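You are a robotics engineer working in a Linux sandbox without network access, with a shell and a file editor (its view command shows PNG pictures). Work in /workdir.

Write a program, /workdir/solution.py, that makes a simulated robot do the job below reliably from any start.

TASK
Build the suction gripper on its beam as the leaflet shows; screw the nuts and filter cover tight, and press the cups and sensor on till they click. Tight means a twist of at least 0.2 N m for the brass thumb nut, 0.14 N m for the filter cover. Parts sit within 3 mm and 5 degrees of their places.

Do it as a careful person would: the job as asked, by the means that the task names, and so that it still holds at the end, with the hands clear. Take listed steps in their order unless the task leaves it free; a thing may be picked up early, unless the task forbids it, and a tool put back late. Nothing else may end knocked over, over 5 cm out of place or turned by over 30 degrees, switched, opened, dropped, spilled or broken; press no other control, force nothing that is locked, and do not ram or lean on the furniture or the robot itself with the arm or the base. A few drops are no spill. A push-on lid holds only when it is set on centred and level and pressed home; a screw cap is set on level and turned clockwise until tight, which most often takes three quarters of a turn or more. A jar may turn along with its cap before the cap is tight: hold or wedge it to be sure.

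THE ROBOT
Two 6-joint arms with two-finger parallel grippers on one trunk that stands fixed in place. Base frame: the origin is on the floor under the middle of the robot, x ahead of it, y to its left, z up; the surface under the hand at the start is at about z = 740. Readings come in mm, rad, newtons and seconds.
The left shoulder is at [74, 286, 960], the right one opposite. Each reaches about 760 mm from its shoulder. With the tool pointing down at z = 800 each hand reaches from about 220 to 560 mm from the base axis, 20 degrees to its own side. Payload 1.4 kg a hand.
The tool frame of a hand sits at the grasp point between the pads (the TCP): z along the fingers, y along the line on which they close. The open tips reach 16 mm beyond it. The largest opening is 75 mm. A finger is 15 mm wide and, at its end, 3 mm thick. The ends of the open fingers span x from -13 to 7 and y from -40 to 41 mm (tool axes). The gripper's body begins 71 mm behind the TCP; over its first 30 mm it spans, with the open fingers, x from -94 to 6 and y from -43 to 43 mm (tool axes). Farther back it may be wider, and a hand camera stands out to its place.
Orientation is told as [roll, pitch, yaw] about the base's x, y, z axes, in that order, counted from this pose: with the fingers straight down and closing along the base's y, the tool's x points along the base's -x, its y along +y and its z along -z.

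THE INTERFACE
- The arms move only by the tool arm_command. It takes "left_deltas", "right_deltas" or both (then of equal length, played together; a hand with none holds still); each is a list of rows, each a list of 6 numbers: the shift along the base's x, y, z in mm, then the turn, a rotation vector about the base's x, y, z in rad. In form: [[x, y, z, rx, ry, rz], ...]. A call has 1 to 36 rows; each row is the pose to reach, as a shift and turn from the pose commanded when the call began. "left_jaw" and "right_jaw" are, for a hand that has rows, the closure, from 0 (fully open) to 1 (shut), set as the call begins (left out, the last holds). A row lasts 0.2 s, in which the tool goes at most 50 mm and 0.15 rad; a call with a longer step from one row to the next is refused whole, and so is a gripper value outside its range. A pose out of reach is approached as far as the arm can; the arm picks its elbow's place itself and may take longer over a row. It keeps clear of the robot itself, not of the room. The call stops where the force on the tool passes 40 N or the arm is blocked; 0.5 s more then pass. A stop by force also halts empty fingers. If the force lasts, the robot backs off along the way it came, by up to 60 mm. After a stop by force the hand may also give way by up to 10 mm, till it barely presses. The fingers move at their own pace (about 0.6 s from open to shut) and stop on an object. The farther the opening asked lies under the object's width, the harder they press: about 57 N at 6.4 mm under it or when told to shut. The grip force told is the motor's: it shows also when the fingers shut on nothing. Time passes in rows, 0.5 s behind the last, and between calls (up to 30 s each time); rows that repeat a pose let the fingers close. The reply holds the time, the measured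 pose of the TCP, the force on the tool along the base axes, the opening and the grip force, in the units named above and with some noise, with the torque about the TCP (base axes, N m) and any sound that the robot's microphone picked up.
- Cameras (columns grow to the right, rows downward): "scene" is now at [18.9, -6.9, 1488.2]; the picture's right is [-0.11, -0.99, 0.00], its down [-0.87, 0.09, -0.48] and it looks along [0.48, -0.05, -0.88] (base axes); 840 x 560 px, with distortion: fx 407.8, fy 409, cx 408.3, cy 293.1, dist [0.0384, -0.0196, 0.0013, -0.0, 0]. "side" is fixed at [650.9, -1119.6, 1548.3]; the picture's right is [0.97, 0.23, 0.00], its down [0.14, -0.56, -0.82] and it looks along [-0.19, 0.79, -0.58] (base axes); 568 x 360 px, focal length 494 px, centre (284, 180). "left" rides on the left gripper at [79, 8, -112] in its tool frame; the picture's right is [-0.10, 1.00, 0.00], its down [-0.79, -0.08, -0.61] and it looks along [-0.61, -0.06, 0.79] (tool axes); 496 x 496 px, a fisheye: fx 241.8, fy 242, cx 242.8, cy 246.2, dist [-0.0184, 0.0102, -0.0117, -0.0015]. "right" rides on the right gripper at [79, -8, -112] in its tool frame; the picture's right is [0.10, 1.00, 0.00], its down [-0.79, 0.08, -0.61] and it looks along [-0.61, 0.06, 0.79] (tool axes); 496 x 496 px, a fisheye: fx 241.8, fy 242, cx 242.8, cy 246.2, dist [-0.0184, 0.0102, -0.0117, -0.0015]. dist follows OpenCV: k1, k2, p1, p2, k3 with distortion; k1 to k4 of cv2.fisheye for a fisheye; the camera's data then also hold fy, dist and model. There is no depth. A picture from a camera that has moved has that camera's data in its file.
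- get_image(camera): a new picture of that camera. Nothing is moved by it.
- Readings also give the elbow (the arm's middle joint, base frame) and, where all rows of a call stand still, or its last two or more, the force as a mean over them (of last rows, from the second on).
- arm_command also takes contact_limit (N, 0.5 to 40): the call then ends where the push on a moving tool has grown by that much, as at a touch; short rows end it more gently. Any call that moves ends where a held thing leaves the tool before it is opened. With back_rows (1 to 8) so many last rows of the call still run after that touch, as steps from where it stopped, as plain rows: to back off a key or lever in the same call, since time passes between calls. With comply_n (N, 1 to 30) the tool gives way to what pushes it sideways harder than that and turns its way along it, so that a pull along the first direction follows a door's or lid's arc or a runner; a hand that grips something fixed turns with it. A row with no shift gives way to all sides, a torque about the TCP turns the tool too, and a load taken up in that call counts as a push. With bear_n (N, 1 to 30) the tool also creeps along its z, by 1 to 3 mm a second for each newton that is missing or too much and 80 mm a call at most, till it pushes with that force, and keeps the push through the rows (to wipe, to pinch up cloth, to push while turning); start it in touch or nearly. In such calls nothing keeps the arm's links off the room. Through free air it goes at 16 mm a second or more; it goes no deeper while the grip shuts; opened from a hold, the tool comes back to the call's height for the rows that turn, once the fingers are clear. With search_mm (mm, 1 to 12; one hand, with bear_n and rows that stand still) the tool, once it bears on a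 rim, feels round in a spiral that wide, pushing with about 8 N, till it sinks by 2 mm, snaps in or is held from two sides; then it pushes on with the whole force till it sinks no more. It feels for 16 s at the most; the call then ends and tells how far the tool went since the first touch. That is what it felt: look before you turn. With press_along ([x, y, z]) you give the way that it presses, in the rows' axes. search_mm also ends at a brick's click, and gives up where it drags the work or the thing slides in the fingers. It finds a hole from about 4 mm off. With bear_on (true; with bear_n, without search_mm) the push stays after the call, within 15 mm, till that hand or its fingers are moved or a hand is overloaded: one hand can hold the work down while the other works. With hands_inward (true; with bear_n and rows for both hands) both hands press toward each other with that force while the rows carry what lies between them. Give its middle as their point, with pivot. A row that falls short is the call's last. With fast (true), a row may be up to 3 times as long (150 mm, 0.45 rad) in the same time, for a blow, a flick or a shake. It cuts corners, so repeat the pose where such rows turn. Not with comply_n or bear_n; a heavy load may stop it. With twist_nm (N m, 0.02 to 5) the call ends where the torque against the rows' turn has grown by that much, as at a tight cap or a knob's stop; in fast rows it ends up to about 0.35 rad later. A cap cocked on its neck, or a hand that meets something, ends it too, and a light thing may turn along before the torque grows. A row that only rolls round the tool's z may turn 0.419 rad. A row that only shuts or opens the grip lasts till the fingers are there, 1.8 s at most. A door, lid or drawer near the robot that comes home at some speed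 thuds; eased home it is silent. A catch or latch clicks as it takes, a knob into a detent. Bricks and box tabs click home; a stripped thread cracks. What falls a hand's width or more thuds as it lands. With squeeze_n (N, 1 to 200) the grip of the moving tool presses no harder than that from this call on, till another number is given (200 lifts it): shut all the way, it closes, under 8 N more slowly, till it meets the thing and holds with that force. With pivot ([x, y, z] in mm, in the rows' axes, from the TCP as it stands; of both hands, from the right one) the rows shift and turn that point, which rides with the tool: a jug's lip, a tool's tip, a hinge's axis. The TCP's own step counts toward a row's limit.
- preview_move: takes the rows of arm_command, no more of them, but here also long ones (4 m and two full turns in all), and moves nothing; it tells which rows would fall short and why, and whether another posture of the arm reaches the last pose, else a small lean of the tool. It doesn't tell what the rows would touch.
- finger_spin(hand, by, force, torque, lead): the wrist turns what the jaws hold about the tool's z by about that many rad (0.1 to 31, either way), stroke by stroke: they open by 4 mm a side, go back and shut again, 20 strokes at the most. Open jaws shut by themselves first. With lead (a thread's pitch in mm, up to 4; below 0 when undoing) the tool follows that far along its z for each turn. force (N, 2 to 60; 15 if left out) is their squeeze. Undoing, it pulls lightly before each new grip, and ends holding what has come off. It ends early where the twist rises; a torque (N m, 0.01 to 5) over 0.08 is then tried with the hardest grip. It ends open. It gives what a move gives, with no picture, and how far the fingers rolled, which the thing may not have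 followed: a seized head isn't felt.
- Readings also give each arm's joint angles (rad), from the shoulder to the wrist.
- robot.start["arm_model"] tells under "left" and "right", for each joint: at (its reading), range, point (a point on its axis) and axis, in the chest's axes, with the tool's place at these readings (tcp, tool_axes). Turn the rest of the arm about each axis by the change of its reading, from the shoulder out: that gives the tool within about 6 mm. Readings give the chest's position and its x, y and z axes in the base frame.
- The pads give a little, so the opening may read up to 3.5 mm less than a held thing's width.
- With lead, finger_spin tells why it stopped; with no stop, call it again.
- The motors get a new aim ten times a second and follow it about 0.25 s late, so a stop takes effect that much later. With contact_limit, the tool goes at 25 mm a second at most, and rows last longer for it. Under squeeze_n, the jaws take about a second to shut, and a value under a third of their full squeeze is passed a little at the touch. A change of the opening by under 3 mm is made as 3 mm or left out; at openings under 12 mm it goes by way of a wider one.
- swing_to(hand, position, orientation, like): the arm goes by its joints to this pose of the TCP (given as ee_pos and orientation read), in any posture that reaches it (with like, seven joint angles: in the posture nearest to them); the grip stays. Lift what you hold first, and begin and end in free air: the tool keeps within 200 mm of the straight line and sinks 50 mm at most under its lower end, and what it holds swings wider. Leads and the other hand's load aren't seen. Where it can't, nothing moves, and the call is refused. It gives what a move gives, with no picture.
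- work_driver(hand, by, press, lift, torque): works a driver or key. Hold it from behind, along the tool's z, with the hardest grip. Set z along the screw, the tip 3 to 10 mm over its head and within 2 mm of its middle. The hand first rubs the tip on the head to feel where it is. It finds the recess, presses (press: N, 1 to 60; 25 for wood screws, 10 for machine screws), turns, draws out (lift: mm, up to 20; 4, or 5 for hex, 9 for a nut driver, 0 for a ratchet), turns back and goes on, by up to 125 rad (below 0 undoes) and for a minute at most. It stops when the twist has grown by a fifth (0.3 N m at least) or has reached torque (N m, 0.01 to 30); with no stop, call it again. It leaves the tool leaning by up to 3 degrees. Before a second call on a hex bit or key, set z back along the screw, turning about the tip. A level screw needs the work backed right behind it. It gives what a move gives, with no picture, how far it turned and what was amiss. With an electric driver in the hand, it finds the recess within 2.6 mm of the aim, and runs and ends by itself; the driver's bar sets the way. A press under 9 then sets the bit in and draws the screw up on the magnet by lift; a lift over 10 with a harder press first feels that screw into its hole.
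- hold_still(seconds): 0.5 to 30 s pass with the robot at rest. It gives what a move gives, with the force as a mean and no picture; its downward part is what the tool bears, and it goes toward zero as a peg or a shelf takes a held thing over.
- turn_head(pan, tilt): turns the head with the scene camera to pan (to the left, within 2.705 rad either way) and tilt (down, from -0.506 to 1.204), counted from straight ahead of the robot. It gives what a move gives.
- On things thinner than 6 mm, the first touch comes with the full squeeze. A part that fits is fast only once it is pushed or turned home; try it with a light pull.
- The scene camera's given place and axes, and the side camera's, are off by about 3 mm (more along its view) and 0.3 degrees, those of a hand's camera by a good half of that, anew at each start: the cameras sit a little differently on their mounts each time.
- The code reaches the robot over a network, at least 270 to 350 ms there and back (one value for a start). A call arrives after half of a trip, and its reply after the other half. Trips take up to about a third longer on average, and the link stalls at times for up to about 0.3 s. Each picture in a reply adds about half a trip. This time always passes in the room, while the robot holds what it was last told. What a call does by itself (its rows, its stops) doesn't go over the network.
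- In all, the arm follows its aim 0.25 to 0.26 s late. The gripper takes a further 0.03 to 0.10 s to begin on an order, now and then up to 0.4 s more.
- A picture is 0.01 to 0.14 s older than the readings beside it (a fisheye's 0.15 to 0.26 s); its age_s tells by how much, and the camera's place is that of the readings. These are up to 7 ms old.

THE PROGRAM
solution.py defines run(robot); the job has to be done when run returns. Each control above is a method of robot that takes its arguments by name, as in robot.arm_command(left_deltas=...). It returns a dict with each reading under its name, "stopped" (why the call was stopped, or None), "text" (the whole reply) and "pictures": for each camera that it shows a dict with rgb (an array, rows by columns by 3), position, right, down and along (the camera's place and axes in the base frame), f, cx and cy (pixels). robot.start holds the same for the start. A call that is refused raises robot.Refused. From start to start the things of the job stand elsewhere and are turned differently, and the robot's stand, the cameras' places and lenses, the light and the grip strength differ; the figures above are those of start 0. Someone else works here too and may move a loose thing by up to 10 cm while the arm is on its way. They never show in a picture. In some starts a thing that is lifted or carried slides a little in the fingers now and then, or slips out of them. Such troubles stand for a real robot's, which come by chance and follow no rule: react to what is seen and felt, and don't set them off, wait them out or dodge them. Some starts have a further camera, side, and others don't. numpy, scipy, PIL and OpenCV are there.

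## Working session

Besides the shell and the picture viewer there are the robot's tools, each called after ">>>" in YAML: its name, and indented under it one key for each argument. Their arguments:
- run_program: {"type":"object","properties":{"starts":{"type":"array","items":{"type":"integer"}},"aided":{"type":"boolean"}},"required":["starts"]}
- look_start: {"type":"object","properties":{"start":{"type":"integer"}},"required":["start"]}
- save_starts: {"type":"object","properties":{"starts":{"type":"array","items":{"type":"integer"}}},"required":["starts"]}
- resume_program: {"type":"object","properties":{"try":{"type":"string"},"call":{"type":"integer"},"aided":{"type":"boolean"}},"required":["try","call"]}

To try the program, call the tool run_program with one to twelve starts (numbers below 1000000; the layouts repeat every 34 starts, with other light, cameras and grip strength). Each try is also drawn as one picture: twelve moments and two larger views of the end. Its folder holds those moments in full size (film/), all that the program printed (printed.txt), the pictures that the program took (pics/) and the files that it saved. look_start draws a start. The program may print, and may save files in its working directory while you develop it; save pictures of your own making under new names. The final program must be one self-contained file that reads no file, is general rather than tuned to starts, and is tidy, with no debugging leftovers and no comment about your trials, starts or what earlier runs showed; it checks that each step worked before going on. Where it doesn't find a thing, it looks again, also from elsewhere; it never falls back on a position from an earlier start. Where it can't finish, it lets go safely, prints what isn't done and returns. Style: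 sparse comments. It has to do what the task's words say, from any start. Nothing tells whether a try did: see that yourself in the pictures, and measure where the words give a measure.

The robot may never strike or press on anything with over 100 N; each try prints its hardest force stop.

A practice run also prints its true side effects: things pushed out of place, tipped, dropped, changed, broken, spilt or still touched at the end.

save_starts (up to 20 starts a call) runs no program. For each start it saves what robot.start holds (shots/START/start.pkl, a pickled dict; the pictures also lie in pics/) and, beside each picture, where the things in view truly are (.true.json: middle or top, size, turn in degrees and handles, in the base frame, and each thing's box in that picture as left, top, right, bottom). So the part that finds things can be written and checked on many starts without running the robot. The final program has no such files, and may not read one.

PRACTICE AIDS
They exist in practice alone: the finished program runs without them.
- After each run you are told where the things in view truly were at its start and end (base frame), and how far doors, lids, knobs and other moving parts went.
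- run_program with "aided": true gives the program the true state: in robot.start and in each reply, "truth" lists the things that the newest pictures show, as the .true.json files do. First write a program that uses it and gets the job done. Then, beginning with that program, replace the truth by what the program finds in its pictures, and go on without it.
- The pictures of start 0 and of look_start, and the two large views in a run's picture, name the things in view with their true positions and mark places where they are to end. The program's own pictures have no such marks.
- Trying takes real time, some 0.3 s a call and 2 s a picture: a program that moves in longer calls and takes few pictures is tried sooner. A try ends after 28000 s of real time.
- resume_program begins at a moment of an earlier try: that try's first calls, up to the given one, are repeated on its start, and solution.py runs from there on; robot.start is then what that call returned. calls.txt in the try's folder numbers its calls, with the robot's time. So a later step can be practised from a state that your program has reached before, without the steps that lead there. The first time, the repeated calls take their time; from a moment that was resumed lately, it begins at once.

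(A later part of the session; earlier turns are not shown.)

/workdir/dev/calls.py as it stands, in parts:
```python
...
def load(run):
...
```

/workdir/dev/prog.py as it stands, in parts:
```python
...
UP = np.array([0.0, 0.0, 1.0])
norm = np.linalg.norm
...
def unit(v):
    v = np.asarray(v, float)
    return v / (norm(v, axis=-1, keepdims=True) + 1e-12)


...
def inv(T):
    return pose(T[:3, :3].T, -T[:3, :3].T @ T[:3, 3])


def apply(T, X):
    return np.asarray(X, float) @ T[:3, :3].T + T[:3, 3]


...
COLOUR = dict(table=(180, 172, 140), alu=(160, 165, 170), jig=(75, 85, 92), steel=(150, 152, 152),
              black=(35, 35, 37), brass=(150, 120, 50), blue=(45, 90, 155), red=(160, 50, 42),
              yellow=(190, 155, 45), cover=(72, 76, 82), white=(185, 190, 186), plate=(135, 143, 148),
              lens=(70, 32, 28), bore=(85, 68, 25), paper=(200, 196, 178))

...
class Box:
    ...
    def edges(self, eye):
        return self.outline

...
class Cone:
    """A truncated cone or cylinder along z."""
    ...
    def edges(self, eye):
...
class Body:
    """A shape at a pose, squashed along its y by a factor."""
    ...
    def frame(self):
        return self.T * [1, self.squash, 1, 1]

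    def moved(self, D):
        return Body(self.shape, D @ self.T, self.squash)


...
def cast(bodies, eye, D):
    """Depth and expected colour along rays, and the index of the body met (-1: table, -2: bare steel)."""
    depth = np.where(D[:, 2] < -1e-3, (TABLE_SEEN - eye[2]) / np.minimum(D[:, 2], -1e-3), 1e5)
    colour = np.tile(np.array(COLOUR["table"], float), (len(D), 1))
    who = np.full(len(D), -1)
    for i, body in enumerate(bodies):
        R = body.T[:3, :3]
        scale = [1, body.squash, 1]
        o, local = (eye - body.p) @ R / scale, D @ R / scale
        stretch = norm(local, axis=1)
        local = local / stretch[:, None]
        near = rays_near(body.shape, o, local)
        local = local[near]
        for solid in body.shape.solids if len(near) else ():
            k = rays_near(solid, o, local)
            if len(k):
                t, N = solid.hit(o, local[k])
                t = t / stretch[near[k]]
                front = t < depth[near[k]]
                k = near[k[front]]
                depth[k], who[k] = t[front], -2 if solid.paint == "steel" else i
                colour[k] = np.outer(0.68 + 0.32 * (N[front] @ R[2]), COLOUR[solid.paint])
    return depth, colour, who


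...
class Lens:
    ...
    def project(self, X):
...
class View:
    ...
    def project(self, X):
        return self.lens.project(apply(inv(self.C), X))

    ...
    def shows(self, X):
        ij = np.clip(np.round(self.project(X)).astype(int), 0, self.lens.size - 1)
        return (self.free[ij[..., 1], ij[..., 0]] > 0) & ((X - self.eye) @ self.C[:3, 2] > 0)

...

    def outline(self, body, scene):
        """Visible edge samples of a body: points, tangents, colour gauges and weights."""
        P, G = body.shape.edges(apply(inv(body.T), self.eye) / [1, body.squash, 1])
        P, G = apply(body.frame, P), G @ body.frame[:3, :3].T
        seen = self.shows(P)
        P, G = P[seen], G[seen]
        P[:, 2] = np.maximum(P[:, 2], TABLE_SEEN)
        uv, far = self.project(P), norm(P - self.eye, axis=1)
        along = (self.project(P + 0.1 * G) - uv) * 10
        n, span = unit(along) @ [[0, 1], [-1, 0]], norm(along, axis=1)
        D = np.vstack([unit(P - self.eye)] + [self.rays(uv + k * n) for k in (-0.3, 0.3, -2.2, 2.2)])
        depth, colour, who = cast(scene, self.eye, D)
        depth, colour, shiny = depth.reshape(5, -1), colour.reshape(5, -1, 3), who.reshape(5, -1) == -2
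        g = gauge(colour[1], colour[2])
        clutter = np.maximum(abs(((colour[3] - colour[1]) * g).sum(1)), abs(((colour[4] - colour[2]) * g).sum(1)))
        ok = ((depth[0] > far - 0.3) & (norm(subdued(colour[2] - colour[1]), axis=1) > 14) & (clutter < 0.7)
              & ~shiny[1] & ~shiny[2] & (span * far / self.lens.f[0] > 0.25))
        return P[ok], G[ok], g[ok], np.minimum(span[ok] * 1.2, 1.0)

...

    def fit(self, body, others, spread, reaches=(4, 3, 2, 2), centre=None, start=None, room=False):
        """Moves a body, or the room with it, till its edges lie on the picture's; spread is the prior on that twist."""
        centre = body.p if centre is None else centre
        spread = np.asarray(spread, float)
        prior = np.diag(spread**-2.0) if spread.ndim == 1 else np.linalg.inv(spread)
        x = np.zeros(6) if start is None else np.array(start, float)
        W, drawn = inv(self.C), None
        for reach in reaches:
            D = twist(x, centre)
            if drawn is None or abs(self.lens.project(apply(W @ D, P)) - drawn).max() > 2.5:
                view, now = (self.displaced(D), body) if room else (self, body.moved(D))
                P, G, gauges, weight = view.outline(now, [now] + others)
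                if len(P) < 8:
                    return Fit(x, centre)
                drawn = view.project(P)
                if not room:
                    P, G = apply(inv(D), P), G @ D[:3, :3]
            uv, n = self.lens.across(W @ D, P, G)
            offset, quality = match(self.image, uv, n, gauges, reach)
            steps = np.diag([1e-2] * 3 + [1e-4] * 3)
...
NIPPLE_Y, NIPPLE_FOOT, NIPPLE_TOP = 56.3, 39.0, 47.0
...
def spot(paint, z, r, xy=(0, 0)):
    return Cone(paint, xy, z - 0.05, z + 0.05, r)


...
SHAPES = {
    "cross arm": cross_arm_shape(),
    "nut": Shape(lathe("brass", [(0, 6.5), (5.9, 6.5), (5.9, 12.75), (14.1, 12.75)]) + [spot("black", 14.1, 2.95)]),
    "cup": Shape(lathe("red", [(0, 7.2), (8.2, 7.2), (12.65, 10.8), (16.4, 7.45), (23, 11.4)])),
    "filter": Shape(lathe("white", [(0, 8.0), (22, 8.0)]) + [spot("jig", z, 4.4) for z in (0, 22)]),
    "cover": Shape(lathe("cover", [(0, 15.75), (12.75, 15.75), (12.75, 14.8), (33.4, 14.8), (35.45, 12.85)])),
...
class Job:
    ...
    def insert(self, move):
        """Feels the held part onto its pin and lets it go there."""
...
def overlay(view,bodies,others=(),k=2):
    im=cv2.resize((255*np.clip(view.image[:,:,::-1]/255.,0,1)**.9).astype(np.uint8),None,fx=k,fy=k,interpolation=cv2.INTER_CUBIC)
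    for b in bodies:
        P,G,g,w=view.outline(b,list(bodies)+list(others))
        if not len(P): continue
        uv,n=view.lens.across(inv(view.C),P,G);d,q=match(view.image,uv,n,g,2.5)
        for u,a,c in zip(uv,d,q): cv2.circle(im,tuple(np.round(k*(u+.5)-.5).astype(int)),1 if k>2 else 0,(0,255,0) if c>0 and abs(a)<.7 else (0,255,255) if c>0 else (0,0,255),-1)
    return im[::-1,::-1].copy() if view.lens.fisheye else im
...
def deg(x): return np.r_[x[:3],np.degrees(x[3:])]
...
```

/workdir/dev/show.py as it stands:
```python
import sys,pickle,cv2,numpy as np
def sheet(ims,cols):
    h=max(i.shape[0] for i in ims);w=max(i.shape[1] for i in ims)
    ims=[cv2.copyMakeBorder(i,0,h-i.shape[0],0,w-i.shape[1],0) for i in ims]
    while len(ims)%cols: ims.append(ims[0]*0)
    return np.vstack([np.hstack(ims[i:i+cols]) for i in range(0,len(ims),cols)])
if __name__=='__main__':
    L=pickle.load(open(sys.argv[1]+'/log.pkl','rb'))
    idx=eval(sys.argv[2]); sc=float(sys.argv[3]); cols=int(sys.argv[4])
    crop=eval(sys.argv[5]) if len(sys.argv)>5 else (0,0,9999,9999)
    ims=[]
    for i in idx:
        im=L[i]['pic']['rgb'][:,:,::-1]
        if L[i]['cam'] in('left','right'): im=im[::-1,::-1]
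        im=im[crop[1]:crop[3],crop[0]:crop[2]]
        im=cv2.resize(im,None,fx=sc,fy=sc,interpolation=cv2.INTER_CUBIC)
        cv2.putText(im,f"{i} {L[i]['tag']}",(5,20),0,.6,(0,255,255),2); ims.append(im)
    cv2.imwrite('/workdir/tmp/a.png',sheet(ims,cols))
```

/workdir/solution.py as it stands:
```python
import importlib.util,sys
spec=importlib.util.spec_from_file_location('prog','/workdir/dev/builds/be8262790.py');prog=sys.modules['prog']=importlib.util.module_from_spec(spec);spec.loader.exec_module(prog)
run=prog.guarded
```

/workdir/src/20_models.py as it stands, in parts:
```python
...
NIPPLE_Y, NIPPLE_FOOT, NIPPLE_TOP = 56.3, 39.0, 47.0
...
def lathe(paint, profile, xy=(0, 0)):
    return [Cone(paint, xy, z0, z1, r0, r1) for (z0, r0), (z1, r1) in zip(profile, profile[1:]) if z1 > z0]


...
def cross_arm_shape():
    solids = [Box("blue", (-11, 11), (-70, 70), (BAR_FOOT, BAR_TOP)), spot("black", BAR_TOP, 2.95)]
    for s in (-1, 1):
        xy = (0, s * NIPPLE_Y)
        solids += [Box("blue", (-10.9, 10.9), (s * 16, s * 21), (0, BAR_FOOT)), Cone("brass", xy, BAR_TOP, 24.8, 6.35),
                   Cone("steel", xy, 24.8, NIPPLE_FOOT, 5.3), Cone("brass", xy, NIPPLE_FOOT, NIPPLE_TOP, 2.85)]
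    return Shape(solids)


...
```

```bash
cd /workdir; cat dev/sv.py; cat dev/hook.py; grep -h -A3 "hover" runs/034_start*/log.txt | grep -B1 "twirl cup" | cut -c1-220 | head -70
```

```text
"""sv.py RUN "glob,glob" [k] [cols] [crop around first body, px] : overlays of saved views -> tmp/a.png"""
import sys,glob;sys.path.insert(0,'/workdir/dev')
from prog import *
from show import sheet
k=float(sys.argv[3]) if len(sys.argv)>3 else 2;cols=int(sys.argv[4]) if len(sys.argv)>4 else 3;crop=int(sys.argv[5]) if len(sys.argv)>5 else 0
ims=[]
for f in sorted(sum((glob.glob(f'/workdir/runs/{sys.argv[1]}/v/{g}.pkl') for g in sys.argv[2].split(',')),[])):
    v,Ts,shapes,others=pickle.load(open(f,'rb'));v.image=v.image.astype(np.float32);B=[Body(s[0],T,s[1]) if isinstance(s,tuple) else Body(s,T) for s,T in zip(shapes,Ts)]
    im=overlay(v,B if len(sys.argv)<7 else [],[o for o in others if all(norm(o.p-b.p)>1e-6 for b in B)],k)
    if crop:
        u=v.project(apply(B[0].T,B[0].shape.centre));u=(v.lens.size-1-u if v.lens.fisheye else u)
        im=cv2.getRectSubPix(im,(int(2*crop*k),int(2*crop*k)),tuple(float(x) for x in k*u))
    cv2.putText(im,f.split('/')[-1][:-4],(5,18),0,.6,(0,255,255),2);ims.append(im)
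cv2.imwrite('/workdir/tmp/a.png',sheet(ims,cols))

# ======== development hook
import pickle,sys,time
np.set_printoptions(precision=2,suppress=True,linewidth=200)
LOG=open('log.txt','a',buffering=1) if os.path.basename(os.getcwd())[:3].isdigit() else sys.stdout
class Tap:
    def __init__(s,robot,n=0):
        s.r=robot;s.start=robot.start;s.Refused=robot.Refused;s.n=n;s.t=0;s.truth=robot.start.get('truth');s.f=open('calls.pkl','wb')
        pickle.dump(('start',{},dict(robot.start)),s.f)
    def __getattr__(s,name):
        if name.startswith('__'): raise AttributeError(name)
        def call(**kw):
            r=getattr(s.r,name)(**kw);s.n+=1;s.t=r.get('t',s.t);s.truth=r.get('truth',s.truth)
            pickle.dump((name,kw,dict(r)),s.f);s.f.flush()
            extra=[f'{k}={v}' for k,v in r.items() if v is not None and not k.startswith(('left_','right_','chest','head')) and 'joints allow' not in k and k not in('t','text','pictures','truth','stops so far')]
            if extra and name!='get_image': note('   !',*extra)
            return r
        return call
    def __reduce__(s): return (int,())
TAP=[None]
def note(*a):
    t=TAP[0];print(f'{t.n:4d} {t.t:6.1f}' if t else '',*[np.round(x,2) if isinstance(x,(float,np.ndarray)) else x for x in a],file=LOG)
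def overlay(view,bodies,others=(),k=2):
    im=cv2.resize((255*np.clip(view.image[:,:,::-1]/255.,0,1)**.9).astype(np.uint8),None,fx=k,fy=k,interpolation=cv2.INTER_CUBIC)
    for b in bodies:
        P,G,g,w=view.outline(b,list(bodies)+list(others))
        if not len(P): continue
        uv,n=view.lens.across(inv(view.C),P,G);d,q=match(view.image,uv,n,g,2.5)
        for u,a,c in zip(uv,d,q): cv2.circle(im,tuple(np.round(k*(u+.5)-.5).astype(int)),1 if k>2 else 0,(0,255,0) if c>0 and abs(a)<.7 else (0,255,255) if c>0 else (0,0,255),-1)
    return im[::-1,::-1].copy() if view.lens.fisheye else im
def snap(tag,view,bodies=(),others=()):
    os.makedirs('v',exist_ok=True);im=view.image;view.image=np.clip(im,0,400).astype(np.float16)
    pickle.dump((view,[b.T for b in bodies],[(b.shape,b.squash) for b in bodies],[Body(b.shape,b.T,b.squash) for b in others]),open(f'v/{TAP[0].n:04d}_{tag.replace(" ","_")}.pkl','wb'));view.image=im
def deg(x): return np.r_[x[:3],np.degrees(x[3:])]
def guarded(robot):
    import traceback
    try: run(robot)
    except Exception as e:
        traceback.print_exc(file=LOG);print('EXC',repr(e)[:200])
NAMES={'blue cross arm':'cross arm','white filter element':'filter','brass thumb nut':'nut','red suction cup':'cup'}
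RESUME=None
def tap(robot):
    TAP[0]=Tap(robot);return TAP[0]
def restored(job):
    if not RESUME: return job
    j,n=pickle.load(open('/workdir/runs/'+RESUME,'rb'));j.robot=job.robot;job.robot.n=n;j.begin=lambda:None
    for a in j.arms: a.robot=job.robot
    for p in j.world.loose+j.world.seats: p.shape=SHAPES[p.kind]
    return j
def checkpoint(job,shaken):
    if shaken: return
    job.__dict__.pop('begin',None);os.makedirs('ck',exist_ok=True)
    pickle.dump((job,TAP[0].n),open(f'ck/{TAP[0].n}.pkl','wb'));note('checkpoint','cpu',round(time.process_time()))
def true_of(b):
    T=[t for t in TAP[0].truth or [] if norm(np.array(t['centre'][:2])-b.centre[:2])<15 and NAMES.get(t['name'])==b.kind]
    return [(t['centre'],t['tilt'],t['yaw'],t['foot_top_z']) for t in T]
def describe(m): return f"{m.cost:5.1f} {m.part.kind:9s} at {m.part.centre[:2].round()} tilt {np.degrees(tilt_of(m.part.T)):.0f} {m.hold.arm.name} h{m.hold.handle.point,m.hold.handle.axis,m.hold.handle.lift} o{m.hold.opening:.0f} pick({np.degrees(wrap(m.heading)):.0f},{np.degrees(m.lean):.0f}) -> {'SEAT '+str(m.seat.p[:2].round()) if m.seat else m.spot} ({np.degrees(wrap(m.end_heading)):.0f},{np.degrees(m.end_lean):.0f})"
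def probe_note(job,arm,seat,ahead):
    """dev: a picture while the part is on its pin, to measure the vision's bias"""
    job.sight(arm,seat);note('ONPIN',seat.kind,arm.name,(job.held.p-seat.home[:3,3])@ahead,np.degrees(job.held.T[:3,2]@ahead)[:2],true_of(job.held))
 644 1857.1 hover [0.6 0. ] [ 1.29  0.14 10.87] [-0.1   0.58] [([549.0, -160.0, 837.0], 1, -8.0, [825.0, 848.0])]
 645 1861.2 twirl cup [0.72 1.34 6.58] [5.12 0.18 0.8 ] 18.9
--
 657 1878.7 hover [-1.4  0. ] [-1.19  0.07  9.36] [-4.98 -0.22] [([543.0, -161.0, 835.0], 11, -19.0, [822.0, 849.0])]
 658 1882.9 twirl cup [-5.3   2.24 -1.46] [3.06 0.22 1.3 ] 21.6
--
 745 2055.6 hover [-0.2  0. ] [ 0.34 -0.38  9.83] [-0.25 -0.18] [([550.0, -160.0, 834.0], 1, 87.0, [823.0, 846.0])]
 746 2059.7 twirl cup [-0.9  -0.68  2.72] [6.32 0.79 0.2 ] 20.7
--
 949 2431.7 hover [0.6 0. ] [-1.82 -0.16  8.97] [ 1.24 -0.18] [([546.0, 117.0, 835.0], 1, 134.0, [823.0, 847.0])]
 950 2435.8 twirl cup [-5.6  -0.46 -2.41] [4.6  0.39 0.6 ] 20.2
--
1064 2658.4 hover [0.6 0. ] [0.98 0.31 9.4 ] [-0.1  -0.22] [([548.0, 114.0, 836.0], 1, 44.0, [824.0, 847.0])]
1065 2662.4 twirl cup [-5.91 -0.08  0.09] [6.86 0.68 0.5 ] 20.2
--
1168 2871.2 hover [-0.2  0. ] [-0.28  0.05 12.04] [-0.8   0.18] [([545.0, -68.0, 839.0], 2, -158.0, [828.0, 851.0])]
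1169 2875.3 twirl cup [-2.92  0.27  7.39] [6.5  0.01 2.  ] 20.7
--
1178 2890.3    ! stopped=stopped in row 10 (right hand): the held thing left the tool; the commanded pose is now the measured one stopped in row 10 (right hand)=the held thing left the tool; the commanded pose is now the
1178 2890.3 twirl cup [-6.15 -0.75  4.35] [-0.11 -0.28  0.5 ] 20.6
```

```bash
cd /workdir; ls runs/034_start0/v | grep held | tr '\n' ' '; python3 dev/sv.py 034_start0 "0643_held*,0744_held*,0747_held*,0948_held*,1063_held*,1167_held*" 5 3 45 raw; cp tmp/a.png tmp/b.png;  python3 dev/sv.py 034_start0 "0643_held*,0744_held*,0747_held*,0948_held*,1063_held*,1167_held*" 5 3 45
```

```text
0042_held.pkl 0045_held.pkl 0052_held.pkl 0072_held.pkl 0079_held.pkl 0088_held.pkl 0097_held.pkl 0101_held.pkl 0122_held.pkl 0141_held.pkl 0148_held.pkl 0152_held.pkl 0170_held.pkl 0176_held.pkl 0182_held.pkl 0199_held.pkl 0204_held.pkl 0211_held.pkl 0308_held.pkl 0315_held.pkl 0317_held.pkl 0413_held.pkl 0419_held.pkl 0422_held.pkl 0522_held.pkl 0527_held.pkl 0537_held.pkl 0544_held.pkl 0637_held.pkl 0643_held.pkl 0653_held.pkl 0659_held.pkl 0739_held.pkl 0744_held.pkl 0747_held.pkl 0937_held.pkl 0944_held.pkl 0951_held.pkl 1061_held.pkl 1063_held.pkl 1066_held.pkl 1156_held.pkl 1163_held.pkl 1173_held.pkl 1179_held.pkl 1272_held.pkl 1350_held.pkl 1354_held.pkl 1358_held.pkl 1362_held.pkl 1366_held.pkl 1370_held.pkl 1374_held.pkl 1378_held.pkl 1382_held.pkl 1386_held.pkl 1390_held.pkl 1394_held.pkl 1398_held.pkl 1402_held.pkl 1406_held.pkl 1410_held.pkl 1415_held.pkl 
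```

View /workdir/tmp/a.png

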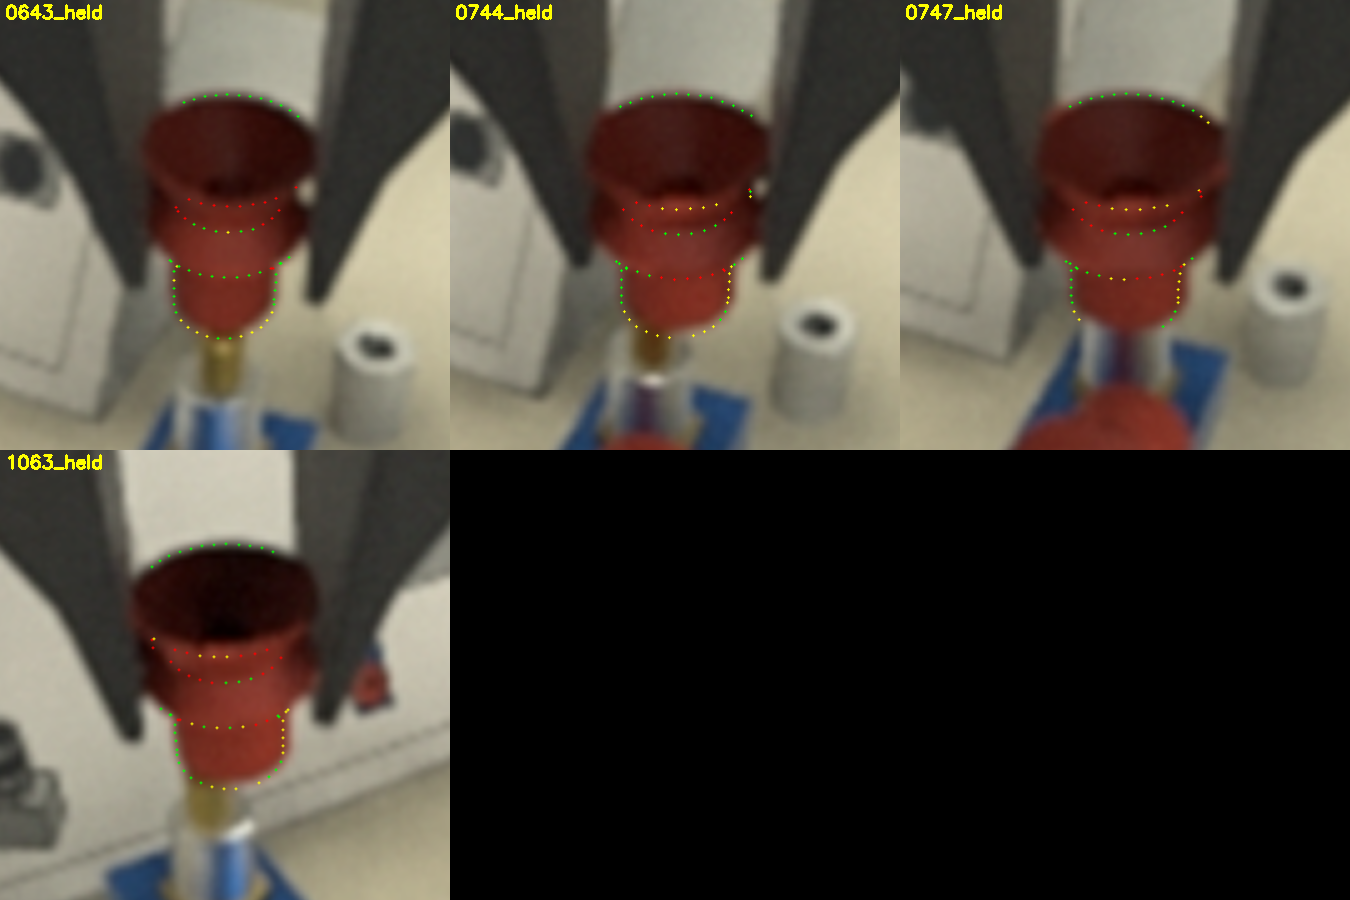

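```bash
cd /workdir; grep -n "ONPIN\|closed\|===== .*cup\|held cup\|parent" runs/034_start0/log.txt | sed -n '/cup/,$p' | cut -c1-190 | head -90; for r in runs/03[0-4]_*; do echo -n "$r $(grep -c 'held cup' $r/log.txt) $(grep -c 'refit cup' $r/log.txt); "; done
```

```text
434: 628 1828.0 =====   0.1 cup       at [ 543. -430.] tilt 0 right h((0, 0, 13), None, 0) o39 pick(-15,20) -> SEAT [ 550. -157.] (15,20)
440: 634 1840.3 closed 19.0 3.3 [([542.0, -432.0, 751.0], 1, -37.0, [740.0, 763.0])]
442: 637 1846.3   parent 0.31 221 [-0.   -0.29 -0.01  0.03 -0.    0.69]
443: 637 1846.3   held cup 0.36 93 [-0.1   0.24 -0.03  0.09  0.11  0.  ] 19.0
447: 643 1855.0   parent 0.39 206 [ 0.03 -0.11 -0.    0.01  0.01 -0.59]
448: 643 1855.0   held cup 0.46 93 [0.48 0.39 0.75 0.18 0.04 0.  ] 19.0
453: 653 1872.2   parent 0.46 207 [ 0.02 -0.22 -0.01  0.02  0.02 -0.43]
454: 653 1872.2   held cup 0.08 91 [ 0.42 -0.5   0.31 -0.09 -0.    0.  ] 18.9
459: 659 1882.9   parent 0.45 204 [-0.02 -0.15 -0.    0.02  0.    0.08]
460: 659 1882.9   held cup 0.13 85 [ 0.65 -0.17  0.58  0.    0.1   0.  ] 21.6
496: 725 2021.3 =====   0.1 cup       at [ 572. -244.] tilt 0 right h((0, 0, 13), None, 0) o39 pick(7,20) -> SEAT [ 550. -157.] (15,20)
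502: 736 2041.8 closed 20.2 1.4 [([572.0, -248.0, 752.0], 1, 80.0, [740.0, 763.0])]
504: 739 2046.3   parent 0.14 205 [ 0.   -0.05 -0.    0.    0.   -0.13]
505: 739 2046.3   held cup 0.36 94 [ 0.15  0.06  0.21 -0.    0.03  0.  ] 20.2
509: 744 2053.4   parent 0.4 207 [-0.    0.32  0.01 -0.02  0.01 -0.37]
510: 744 2053.4   held cup 0.37 93 [ 0.1   0.1   0.16 -0.09 -0.24 -0.  ] 20.2
516: 747 2059.7   parent 0.39 209 [ 0.02 -0.25 -0.    0.03  0.01  0.59]
517: 747 2059.7   held cup 0.33 88 [ 0.06  0.43  0.25  0.02 -0.33 -0.  ] 20.7
520: 747 2059.7 ONPIN cup right [-1.34 -0.24  2.22] [ 0.17 -0.12] [([548.0, -161.0, 827.0], 1, 87.0, [815.0, 838.0])]
639: 927 2392.5 =====   0.1 cup       at [402. 170.] tilt 0 left h((0, 0, 13), None, 0) o39 pick(-22,20) -> SEAT [549. 119.] (-22,20)
646: 934 2408.1 closed 20.2 1.2 [([401.0, 166.0, 752.0], 1, 134.0, [740.0, 763.0])]
648: 937 2413.6   parent 0.62 217 [ 0.01  0.22 -0.01 -0.04  0.02  0.14]
649: 937 2413.6   held cup 0.35 94 [ 0.04 -0.39  0.28 -0.    0.1  -0.  ] 20.2
653: 944 2423.8   parent 0.59 204 [ 0.04  0.23 -0.01 -0.04  0.02 -0.11]
654: 944 2423.8   held cup 0.38 94 [ 0.1  -0.42  0.36  0.06  0.13  0.  ] 20.2
660: 951 2435.8   parent 0.56 218 [ 0.11  0.4  -0.02 -0.06  0.01  0.12]
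661: 951 2435.8   held cup 0.34 86 [ 0.51 -0.65  0.94  0.19  0.05 -0.  ] 20.2
664: 951 2435.8 ONPIN cup left [-4.48 -0.96 -1.2 ] [1.43 0.09] [([544.0, 117.0, 829.0], 27, 120.0, [812.0, 846.0])]
729:1049 2631.2 =====   0.1 cup       at [359.  80.] tilt 0 left h((0, 0, 13), None, 0) o39 pick(-38,20) -> SEAT [550. 119.] (-22,20)
735:1058 2648.3 closed 20.2 0.9 [([359.0, 76.0, 752.0], 1, 29.0, [740.0, 763.0])]
737:1061 2653.4   parent 0.63 223 [-0.01 -0.25  0.01  0.02  0.01  0.08]
738:1061 2653.4   held cup 0.32 94 [ 0.07 -0.31  0.26 -0.19 -0.03 -0.  ] 20.2
742:1063 2656.2   parent 0.14 208 [-0.01 -0.01  0.   -0.    0.    1.14]
743:1063 2656.2   held cup 0.35 94 [ 0.06 -0.28  0.24 -0.23 -0.09 -0.  ] 20.2
749:1066 2662.4   parent 0.57 225 [ 0.17  0.57 -0.03 -0.07  0.02 -0.2 ]
750:1066 2662.4   held cup 0.12 86 [-0.01 -0.1   0.04  0.05 -0.05  0.  ] 20.2
753:1066 2662.4 ONPIN cup left [-5.27 -1.19  0.59] [ 1.2  -0.25] [([543.0, 117.0, 832.0], 18, 51.0, [817.0, 847.0])]
801:1142 2823.1 =====   0.2 cup       at [ 246. -139.] tilt 0 right h((0, 0, 13), None, 0) o39 pick(60,20) -> SEAT [550. -65.] (22,20)
808:1153 2846.5 closed 20.2 1.3 [([246.0, -141.0, 751.0], 0, -121.0, [740.0, 763.0])]
810:1156 2852.8   parent 0.14 216 [ 0.03 -0.08  0.    0.01 -0.01  0.72]
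811:1156 2852.8   held cup 0.29 97 [-0.34  0.05 -0.38  0.09 -0.25 -0.  ] 20.2
815:1163 2863.3   parent 0.5 230 [ 0.06 -0.17 -0.01  0.03  0.01 -0.31]
816:1163 2863.3   held cup 0.25 97 [-0.11 -0.15 -0.21 -0.01 -0.17 -0.  ] 20.7
822:1173 2880.4   parent 0.3 219 [-0.05  0.23  0.01 -0.01  0.01 -0.96]
823:1173 2880.4   held cup 0.23 97 [ 0.03 -0.21 -0.09  0.08 -0.12  0.  ] 20.7
830:1179 2890.3   parent 0.27 226 [-0.04  0.09  0.   -0.    0.   -0.58]
831:1179 2890.3   held cup 0.26 90 [-0.42  0.05 -0.44  0.08  0.01 -0.  ] 20.6
834:1179 2890.3 ONPIN cup right [-6.88 -0.03  3.87] [0.84 0.16] [([541.0, -74.0, 832.0], 16, -157.0, [817.0, 846.0])]
880:1255 3051.6 =====   0.5 cup       at [414.  28.] tilt 0 left h((0, 0, 13), None, 0) o39 pick(-7,20) -> SEAT [550. 119.] (-22,20)
886:1268 3078.5 closed 21.8 9.4 []
890:1272 3084.7   held cup 0.15 90 [-0.17 -0.02 -0.23 -0.   -0.02  0.  ] 20.1
929:1338 3227.7 =====   0.5 cup       at [413.  29.] tilt 0 left h((0, 0, 13), None, 0) o39 pick(-7,20) -> SEAT [550. 119.] (-22,20)
936:1346 3243.6 closed 20.2 53.1 []
940:1350 3249.8   held cup 0.32 92 [-0.86  0.01 -1.09 -0.12 -0.03  0.  ] 19.4
943:1350 3249.8 ===== unload   3.1 cup       at [414.  27.] tilt 2 left h((0, 0, 13), None, 0) o37 pick(-3,20) -> [330.  142.5] (-30,20)
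947:1354 3256.8   held cup 0.18 91 [ 0.39 -0.49  0.55  0.11  0.13  0.  ] 19.2
949:1354 3256.8 ===== unload   3.1 cup       at [412.  27.] tilt 1 left h((0, 0, 13), None, 0) o37 pick(-2,20) -> [330.  142.5] (-30,20)
953:1358 3263.8   held cup 0.4 85 [-0.32 -0.14 -0.35  0.04  0.09  0.  ] 19.2
955:1358 3263.8 ===== unload   3.1 cup       at [411.  27.] tilt 1 left h((0, 0, 13), None, 0) o37 pick(-1,15) -> [330.  142.5] (-30,15)
959:1362 3270.7   held cup 0.19 85 [ 0.31 -1.01  0.47  0.09  0.13  0.  ] 19.4
962:1362 3270.7 ===== unload   3.1 cup       at [408.  27.] tilt 1 left h((0, 0, 13), None, 0) o37 pick(-1,15) -> [330.  142.5] (-30,15)
966:1366 3277.7   held cup 0.4 85 [-0.72  0.06 -0.78 -0.13 -0.08 -0.  ] 19.4
969:1366 3277.7 ===== unload   3.1 cup       at [407.  27.] tilt 1 left h((0, 0, 13), None, 0) o37 pick(-1,15) -> [330.  142.5] (-30,15)
973:1370 3284.8   held cup 0.17 85 [-0.05 -0.4  -0.01 -0.02  0.07  0.  ] 19.4
975:1370 3284.8 ===== unload   3.1 cup       at [405.  27.] tilt 1 left h((0, 0, 13), None, 0) o37 pick(-1,15) -> [330.  142.5] (-30,15)
979:1374 3291.7   held cup 0.58 86 [-0.65  0.08 -0.64  0.09 -0.17  0.  ] 19.6
980:1374 3291.7 ===== unload   3.1 cup       at [404.  28.] tilt 1 left h((0, 0, 13), None, 0) o37 pick(-1,15) -> [330.  142.5] (-30,15)
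984:1378 3298.7   held cup 0.56 86 [-0.64  0.11 -0.63  0.01 -0.13  0.  ] 19.6
985:1378 3298.7 ===== unload   3.1 cup       at [404.  28.] tilt 1 left h((0, 0, 13), None, 0) o37 pick(-1,15) -> [330.  142.5] (-30,15)
989:1382 3305.7   held cup 0.53 86 [-0.71  0.15 -0.68 -0.01 -0.27 -0.  ] 19.6
991:1382 3305.7 ===== unload   3.1 cup       at [403.  28.] tilt 2 left h((0, 0, 13), None, 0) o37 pick(-1,15) -> [330.  142.5] (-30,15)
995:1386 3312.8   held cup 0.53 86 [-0.69  0.14 -0.65 -0.04 -0.22 -0.  ] 19.6
997:1386 3312.8 ===== unload   3.1 cup       at [403.  28.] tilt 3 left h((0, 0, 13), None, 0) o37 pick(-1,15) -> [330.  142.5] (-30,15)
1001:1390 3320.0   held cup 0.51 86 [-0.65  0.04 -0.59  0.17 -0.16  0.  ] 19.6
1003:1390 3320.0 ===== unload   3.2 cup       at [403.  28.] tilt 3 left h((0, 0, 13), None, 0) o37 pick(-1,10) -> [330.  142.5] (-30,10)
1007:1394 3327.3   held cup 0.48 86 [-0.64  0.02 -0.57  0.16 -0.05  0.  ] 19.6
1009:1394 3327.3 ===== unload   3.2 cup       at [403.  28.] tilt 4 left h((0, 0, 13), None, 0) o37 pick(-1,10) -> [330.  142.5] (-30,10)
1013:1398 3334.6   held cup 0.5 86 [-0.7   0.14 -0.61  0.02 -0.19 -0.  ] 19.6
1015:1398 3334.6 ===== unload   3.2 cup       at [402.  29.] tilt 5 left h((0, 0, 13), None, 0) o37 pick(-1,10) -> [330.  142.5] (-30,10)
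1019:1402 3342.0   held cup 0.49 86 [-0.77  0.18 -0.66  0.03 -0.27 -0.  ] 19.6
1021:1402 3342.0 ===== unload   3.2 cup       at [401.  29.] tilt 5 left h((0, 0, 13), None, 0) o37 pick(-1,10) -> [330.  142.5] (-30,10)
1025:1406 3349.4   held cup 0.45 86 [-0.69  0.18 -0.57 -0.12 -0.07  0.  ] 19.6
1027:1406 3349.4 ===== unload   3.2 cup       at [401.  29.] tilt 6 left h((0, 0, 13), None, 0) o37 pick(-1,10) -> [330.  142.5] (-30,10)
1030:1410 3357.0   held cup 0.45 86 [-0.72  0.2  -0.59 -0.03 -0.09 -0.  ] 19.7
1032:1410 3357.0 ===== unload   3.2 cup       at [401.  29.] tilt 7 left h((0, 0, 13), None, 0) o37 pick(-1,10) -> [330.  142.5] (-30,10)
1035:1415 3366.3   held cup 0.19 86 [-0.92 -0.23 -0.8  -0.13 -0.08  0.  ] 19.9
1037:1415 3366.3 ===== unload   3.1 cup       at [400.  32.] tilt 4 left h((0, 0, 13), None, 0) o37 pick(-6,15) -> [330.  142.5] (-30,15)
runs/030_start0 1 0; runs/031_start0 0 0; runs/032_start0 0 0; runs/033_start1 0 0; runs/033_start11 0 0; runs/033_start16 0 0; runs/033_start2 0 0; runs/033_start4 0 0; runs/033_start7 0 0; runs/034_start0 35 14; runs/034_start10 1 3; runs/034_start7 1 3; runs/034_start8 0 0; 
```

```bash
cd /workdir; python3 - <<'E'
p='src/10_vision.py'; s=open(p).read()
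s=s.replace('''lens=(70, 32, 28), bore=(85, 68, 25), paper=(200, 196, 178))''','''lens=(70, 32, 28), bore=(85, 68, 25), paper=(200, 196, 178), mouth=(62, 18, 16))''')
s=s.replace('''                colour[k] = np.outer(0.68 + 0.32 * (N[front] @ R[2]), COLOUR[solid.paint])
''','''                shaded = solid.paint not in ("red", "mouth")    # the cups' folds make no steady edges
                colour[k] = np.outer(0.68 + 0.32 * shaded * (N[front] @ R[2]), COLOUR[solid.paint])
''')
s=s.replace('''    def outline(self, body, scene):
        """Visible edge samples of a body: points, tangents, colour gauges and weights."""
        P, G = body.shape.edges(apply(inv(body.T), self.eye) / [1, body.squash, 1])
        P, G = apply(body.frame, P), G @ body.frame[:3, :3].T
        seen = self.shows(P)
''','''    def outline(self, body, scene, centre=UP, within=np.inf):
        """Visible edge samples of a body: points, tangents, colour gauges and weights."""
        P, G = body.shape.edges(apply(inv(body.T), self.eye) / [1, body.squash, 1])
        P, G = apply(body.frame, P), G @ body.frame[:3, :3].T
        seen = self.shows(P) & (norm(P - centre, axis=1) < within)
''')
s=s.replace("centre=None, start=None, room=False):","centre=None, start=None, room=False, within=np.inf):")
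s=s.replace("view.outline(now, [now] + others)","view.outline(now, [now] + others, centre, within)")
open(p,'w').write(s)
p='src/20_models.py'; s=open(p).read()
s=s.replace('''(16.4, 7.45), (23, 11.4)])),''','''(16.4, 7.45), (23, 11.4)]) + [spot("mouth", 23, 10.3)]),''')
open(p,'w').write(s)
E
python3 build.py; cat > tmp/c1.py <<'E'
import sys,glob;sys.path.insert(0,'/workdir/dev')
from prog import *
from show import sheet
ims=[]
for n in (637,643,739,744,747,937,944,1061,1063,1156,1163,1173):
    v,Ts,shapes,others=pickle.load(open(f'runs/034_start0/v/{n:04d}_held.pkl','rb'));v.image=v.image.astype(np.float32)
    b=Body(SHAPES['cup'],Ts[0],shapes[0][1]);ray=unit(b.centre-v.eye)
    S=np.diag([1.5]*3+[.025,.025,1e-4])**2;S[:3,:3]+=9*np.outer(ray,ray)
    f=v.fit(b,others,S,(4,3,2,2),b.centre);b=b.moved(f.D)
    bar=[o for o in others if len(o.shape.solids)==10 and norm(o.p[:2]-b.p[:2])<75][0]
    pin=min((apply(bar.T,[0,s*NIPPLE_Y,NIPPLE_TOP-4]) for s in(-1,1)),key=lambda p:norm(p-b.p))
    rest=[o for o in others if o is not bar]+[b]
    g=v.fit(bar,rest,[1,1,.3,1e-4,1e-4,1e-4],(5,3,2,2),pin,within=float(sys.argv[1]));bar2=bar.moved(g.D)
    print(n,'cup',round(f.score,2),int(f.count),'ray',round(f.x[:3]@ray,2),deg(f.x),'sq',round(b.squash,2),' pin',round(g.score,2),int(g.count),g.x[:3])
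    k=5;crop=45;im=overlay(v,[b,bar2],[o for o in others if o is not bar],k)
    u=v.lens.size-1-v.project(b.p);im=cv2.getRectSubPix(im,(int(1.5*crop*k),int(2.2*crop*k)),tuple(float(x) for x in k*u));cv2.putText(im,str(n),(5,18),0,.6,(0,255,255),2);ims.append(im)
cv2.imwrite('tmp/a.png',sheet(ims,4))
E
python3 tmp/c1.py 14
```

```text
637 cup 0.77 95 ray -1.12 [-0.45 -0.28  1.15  0.57 -0.77  0.  ] sq 0.87  pin 0.08 16 [-0.01  0.05 -0.  ]
643 cup 0.71 90 ray -1.66 [-0.97 -0.44  1.35  0.66 -0.61  0.  ] sq 0.87  pin 0.0 0 [0. 0. 0.]
739 cup 0.63 98 ray -0.68 [-0.04 -0.47  0.87  0.09 -0.26 -0.  ] sq 0.92  pin 0.08 16 [-0.12  0.04 -0.01]
744 cup 0.66 97 ray -0.89 [-0.24 -0.36  0.99 -0.   -0.26 -0.  ] sq 0.92  pin 0.0 0 [0. 0. 0.]
747 cup 0.59 98 ray -1.79 [-0.96 -0.64  1.47  0.18 -0.36  0.  ] sq 0.92  pin 0.0 0 [0. 0. 0.]
937 cup 0.72 94 ray -0.84 [-0.3   0.24  0.92 -0.35 -0.36  0.  ] sq 0.92  pin 0.89 15 [-0.24  0.16 -0.02]
944 cup 0.72 94 ray -0.59 [-0.16  0.1   0.72 -0.3  -0.38  0.  ] sq 0.92  pin 0.0 0 [0. 0. 0.]
1061 cup 0.69 95 ray -0.91 [-0.27  0.24  1.05 -0.46 -0.06  0.  ] sq 0.92  pin 0.85 16 [-0.15  0.01 -0.01]
1063 cup 0.69 96 ray -1.38 [-0.61  0.45  1.29 -0.39  0.04  0.  ] sq 0.92  pin 0.0 0 [0. 0. 0.]
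1156 cup 0.51 98 ray -1.07 [-0.73 -0.65  0.52  0.46 -0.5   0.  ] sq 0.92  pin 0.15 15 [ 0.07 -0.01  0.  ]
1163 cup 0.39 101 ray -0.78 [-0.5  -0.59  0.35  0.58 -0.53  0.  ] sq 0.92  pin 0.0 0 [0. 0. 0.]
1173 cup 0.33 99 ray -0.49 [-0.57 -0.59 -0.19  0.4  -0.46 -0.  ] sq 0.92  pin 0.0 0 [0. 0. 0.]
```

View /workdir/tmp/a.png

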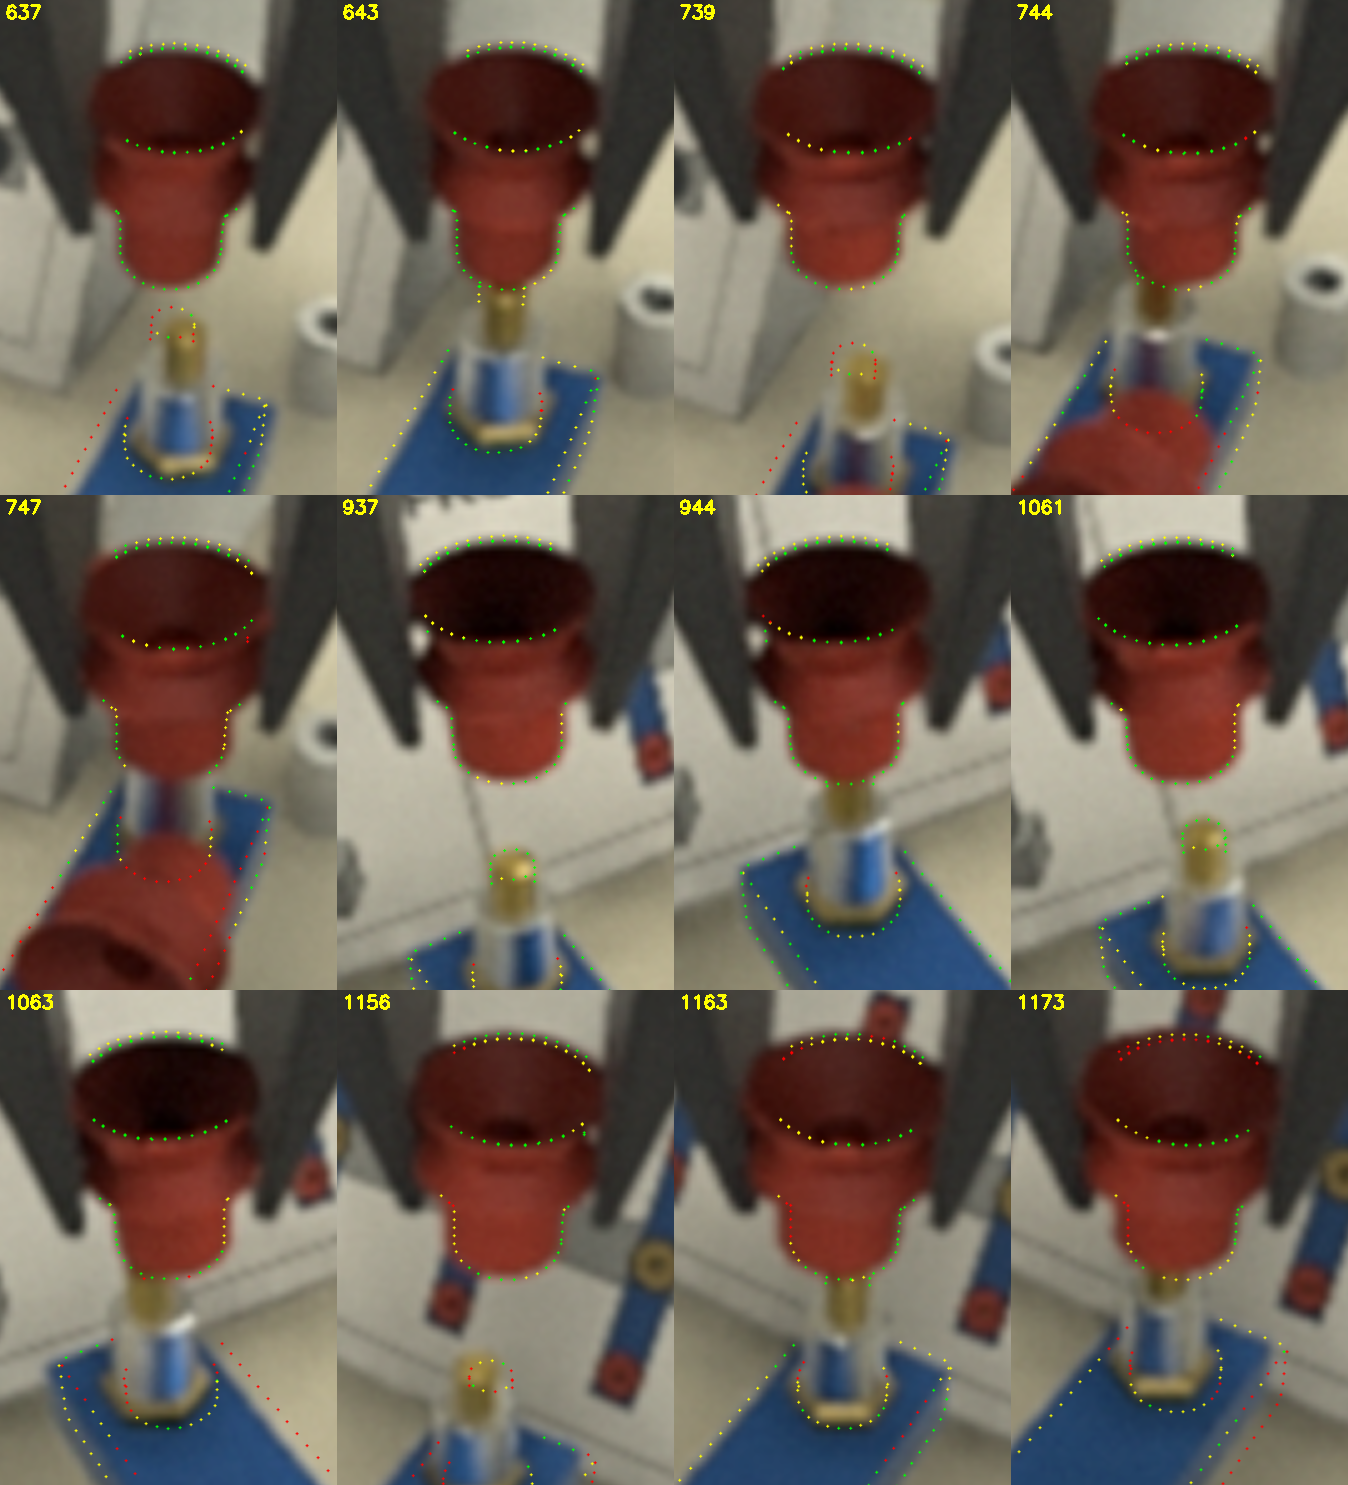

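```bash
cd /workdir; python3 - <<'E'
p='src/20_models.py'; s=open(p).read()
s=s.replace('''Cone("brass", xy, NIPPLE_FOOT, NIPPLE_TOP, 2.85)]
''','''spot("paper", NIPPLE_FOOT, 5.3, xy)]
        solids += lathe("brass", [(NIPPLE_FOOT, 2.85), (NIPPLE_TOP - 1.6, 2.85), (NIPPLE_TOP, 1.3)], xy)
''')
open(p,'w').write(s)
E
python3 build.py; python3 - <<'E'
s=open('/workdir/tmp/c1.py').read()
s=s.replace("    pin=min(","    bar.shape=SHAPES['cross arm']\n    pin=min(").replace("NIPPLE_TOP-4","NIPPLE_TOP-15")
s=s.replace("g=v.fit(bar,rest,[1,1,.3,1e-4,1e-4,1e-4],(5,3,2,2),pin,within=float(sys.argv[1]))","g=max((v.fit(bar,rest,[1,1,.4,1e-4,1e-4,1e-4],(4,3,2,2),pin,[0,y,0,0,0,0],within=float(sys.argv[1])) for y in(-1.5,0,1.5)),key=lambda f:f.score)")
open('/workdir/tmp/c1.py','w').write(s)
E
python3 tmp/c1.py 16 | cut -c70-;python3 tmp/c1.py 26 | cut -c70-
```

```text
87  pin 0.44 84 [ 0.18 -1.38 -0.03]
87  pin 0.39 80 [ 0.19 -0.27  0.02]
92  pin 0.47 81 [ 0.3  -1.46 -0.02]
92  pin 0.34 69 [-0.27  0.71  0.01]
92  pin 0.15 30 [-0.05 -0.19 -0.02]
92  pin 0.39 88 [ 0.47 -0.1   0.09]
92  pin 0.26 68 [0.23 0.11 0.02]
.92  pin 0.45 88 [ 0.32 -0.3   0.07]
.92  pin 0.11 69 [0.14 0.03 0.02]
.92  pin 0.15 82 [-0.46  0.85 -0.  ]
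0.92  pin 0.37 79 [-0.22 -0.27 -0.05]
.92  pin 0.09 55 [-0.21  0.31 -0.01]
87  pin 0.43 115 [ 0.19 -1.5  -0.04]
87  pin 0.36 114 [ 0.14 -0.32  0.  ]
92  pin 0.4 112 [ 0.27 -1.52 -0.03]
92  pin 0.32 102 [-0.31  0.7   0.  ]
92  pin 0.18 61 [-0.   -0.06 -0.  ]
92  pin 0.42 123 [ 0.1   0.03 -0.  ]
92  pin 0.38 102 [-0.01  0.12 -0.04]
.92  pin 0.47 121 [-0.03 -0.1  -0.  ]
.92  pin 0.17 99 [ 0.01  0.95 -0.06]
.92  pin 0.41 117 [0.14 2.19 0.15]
0.92  pin 0.35 102 [-0.25 -0.3  -0.07]
.92  pin 0.21 93 [-0.42  1.    0.01]
```

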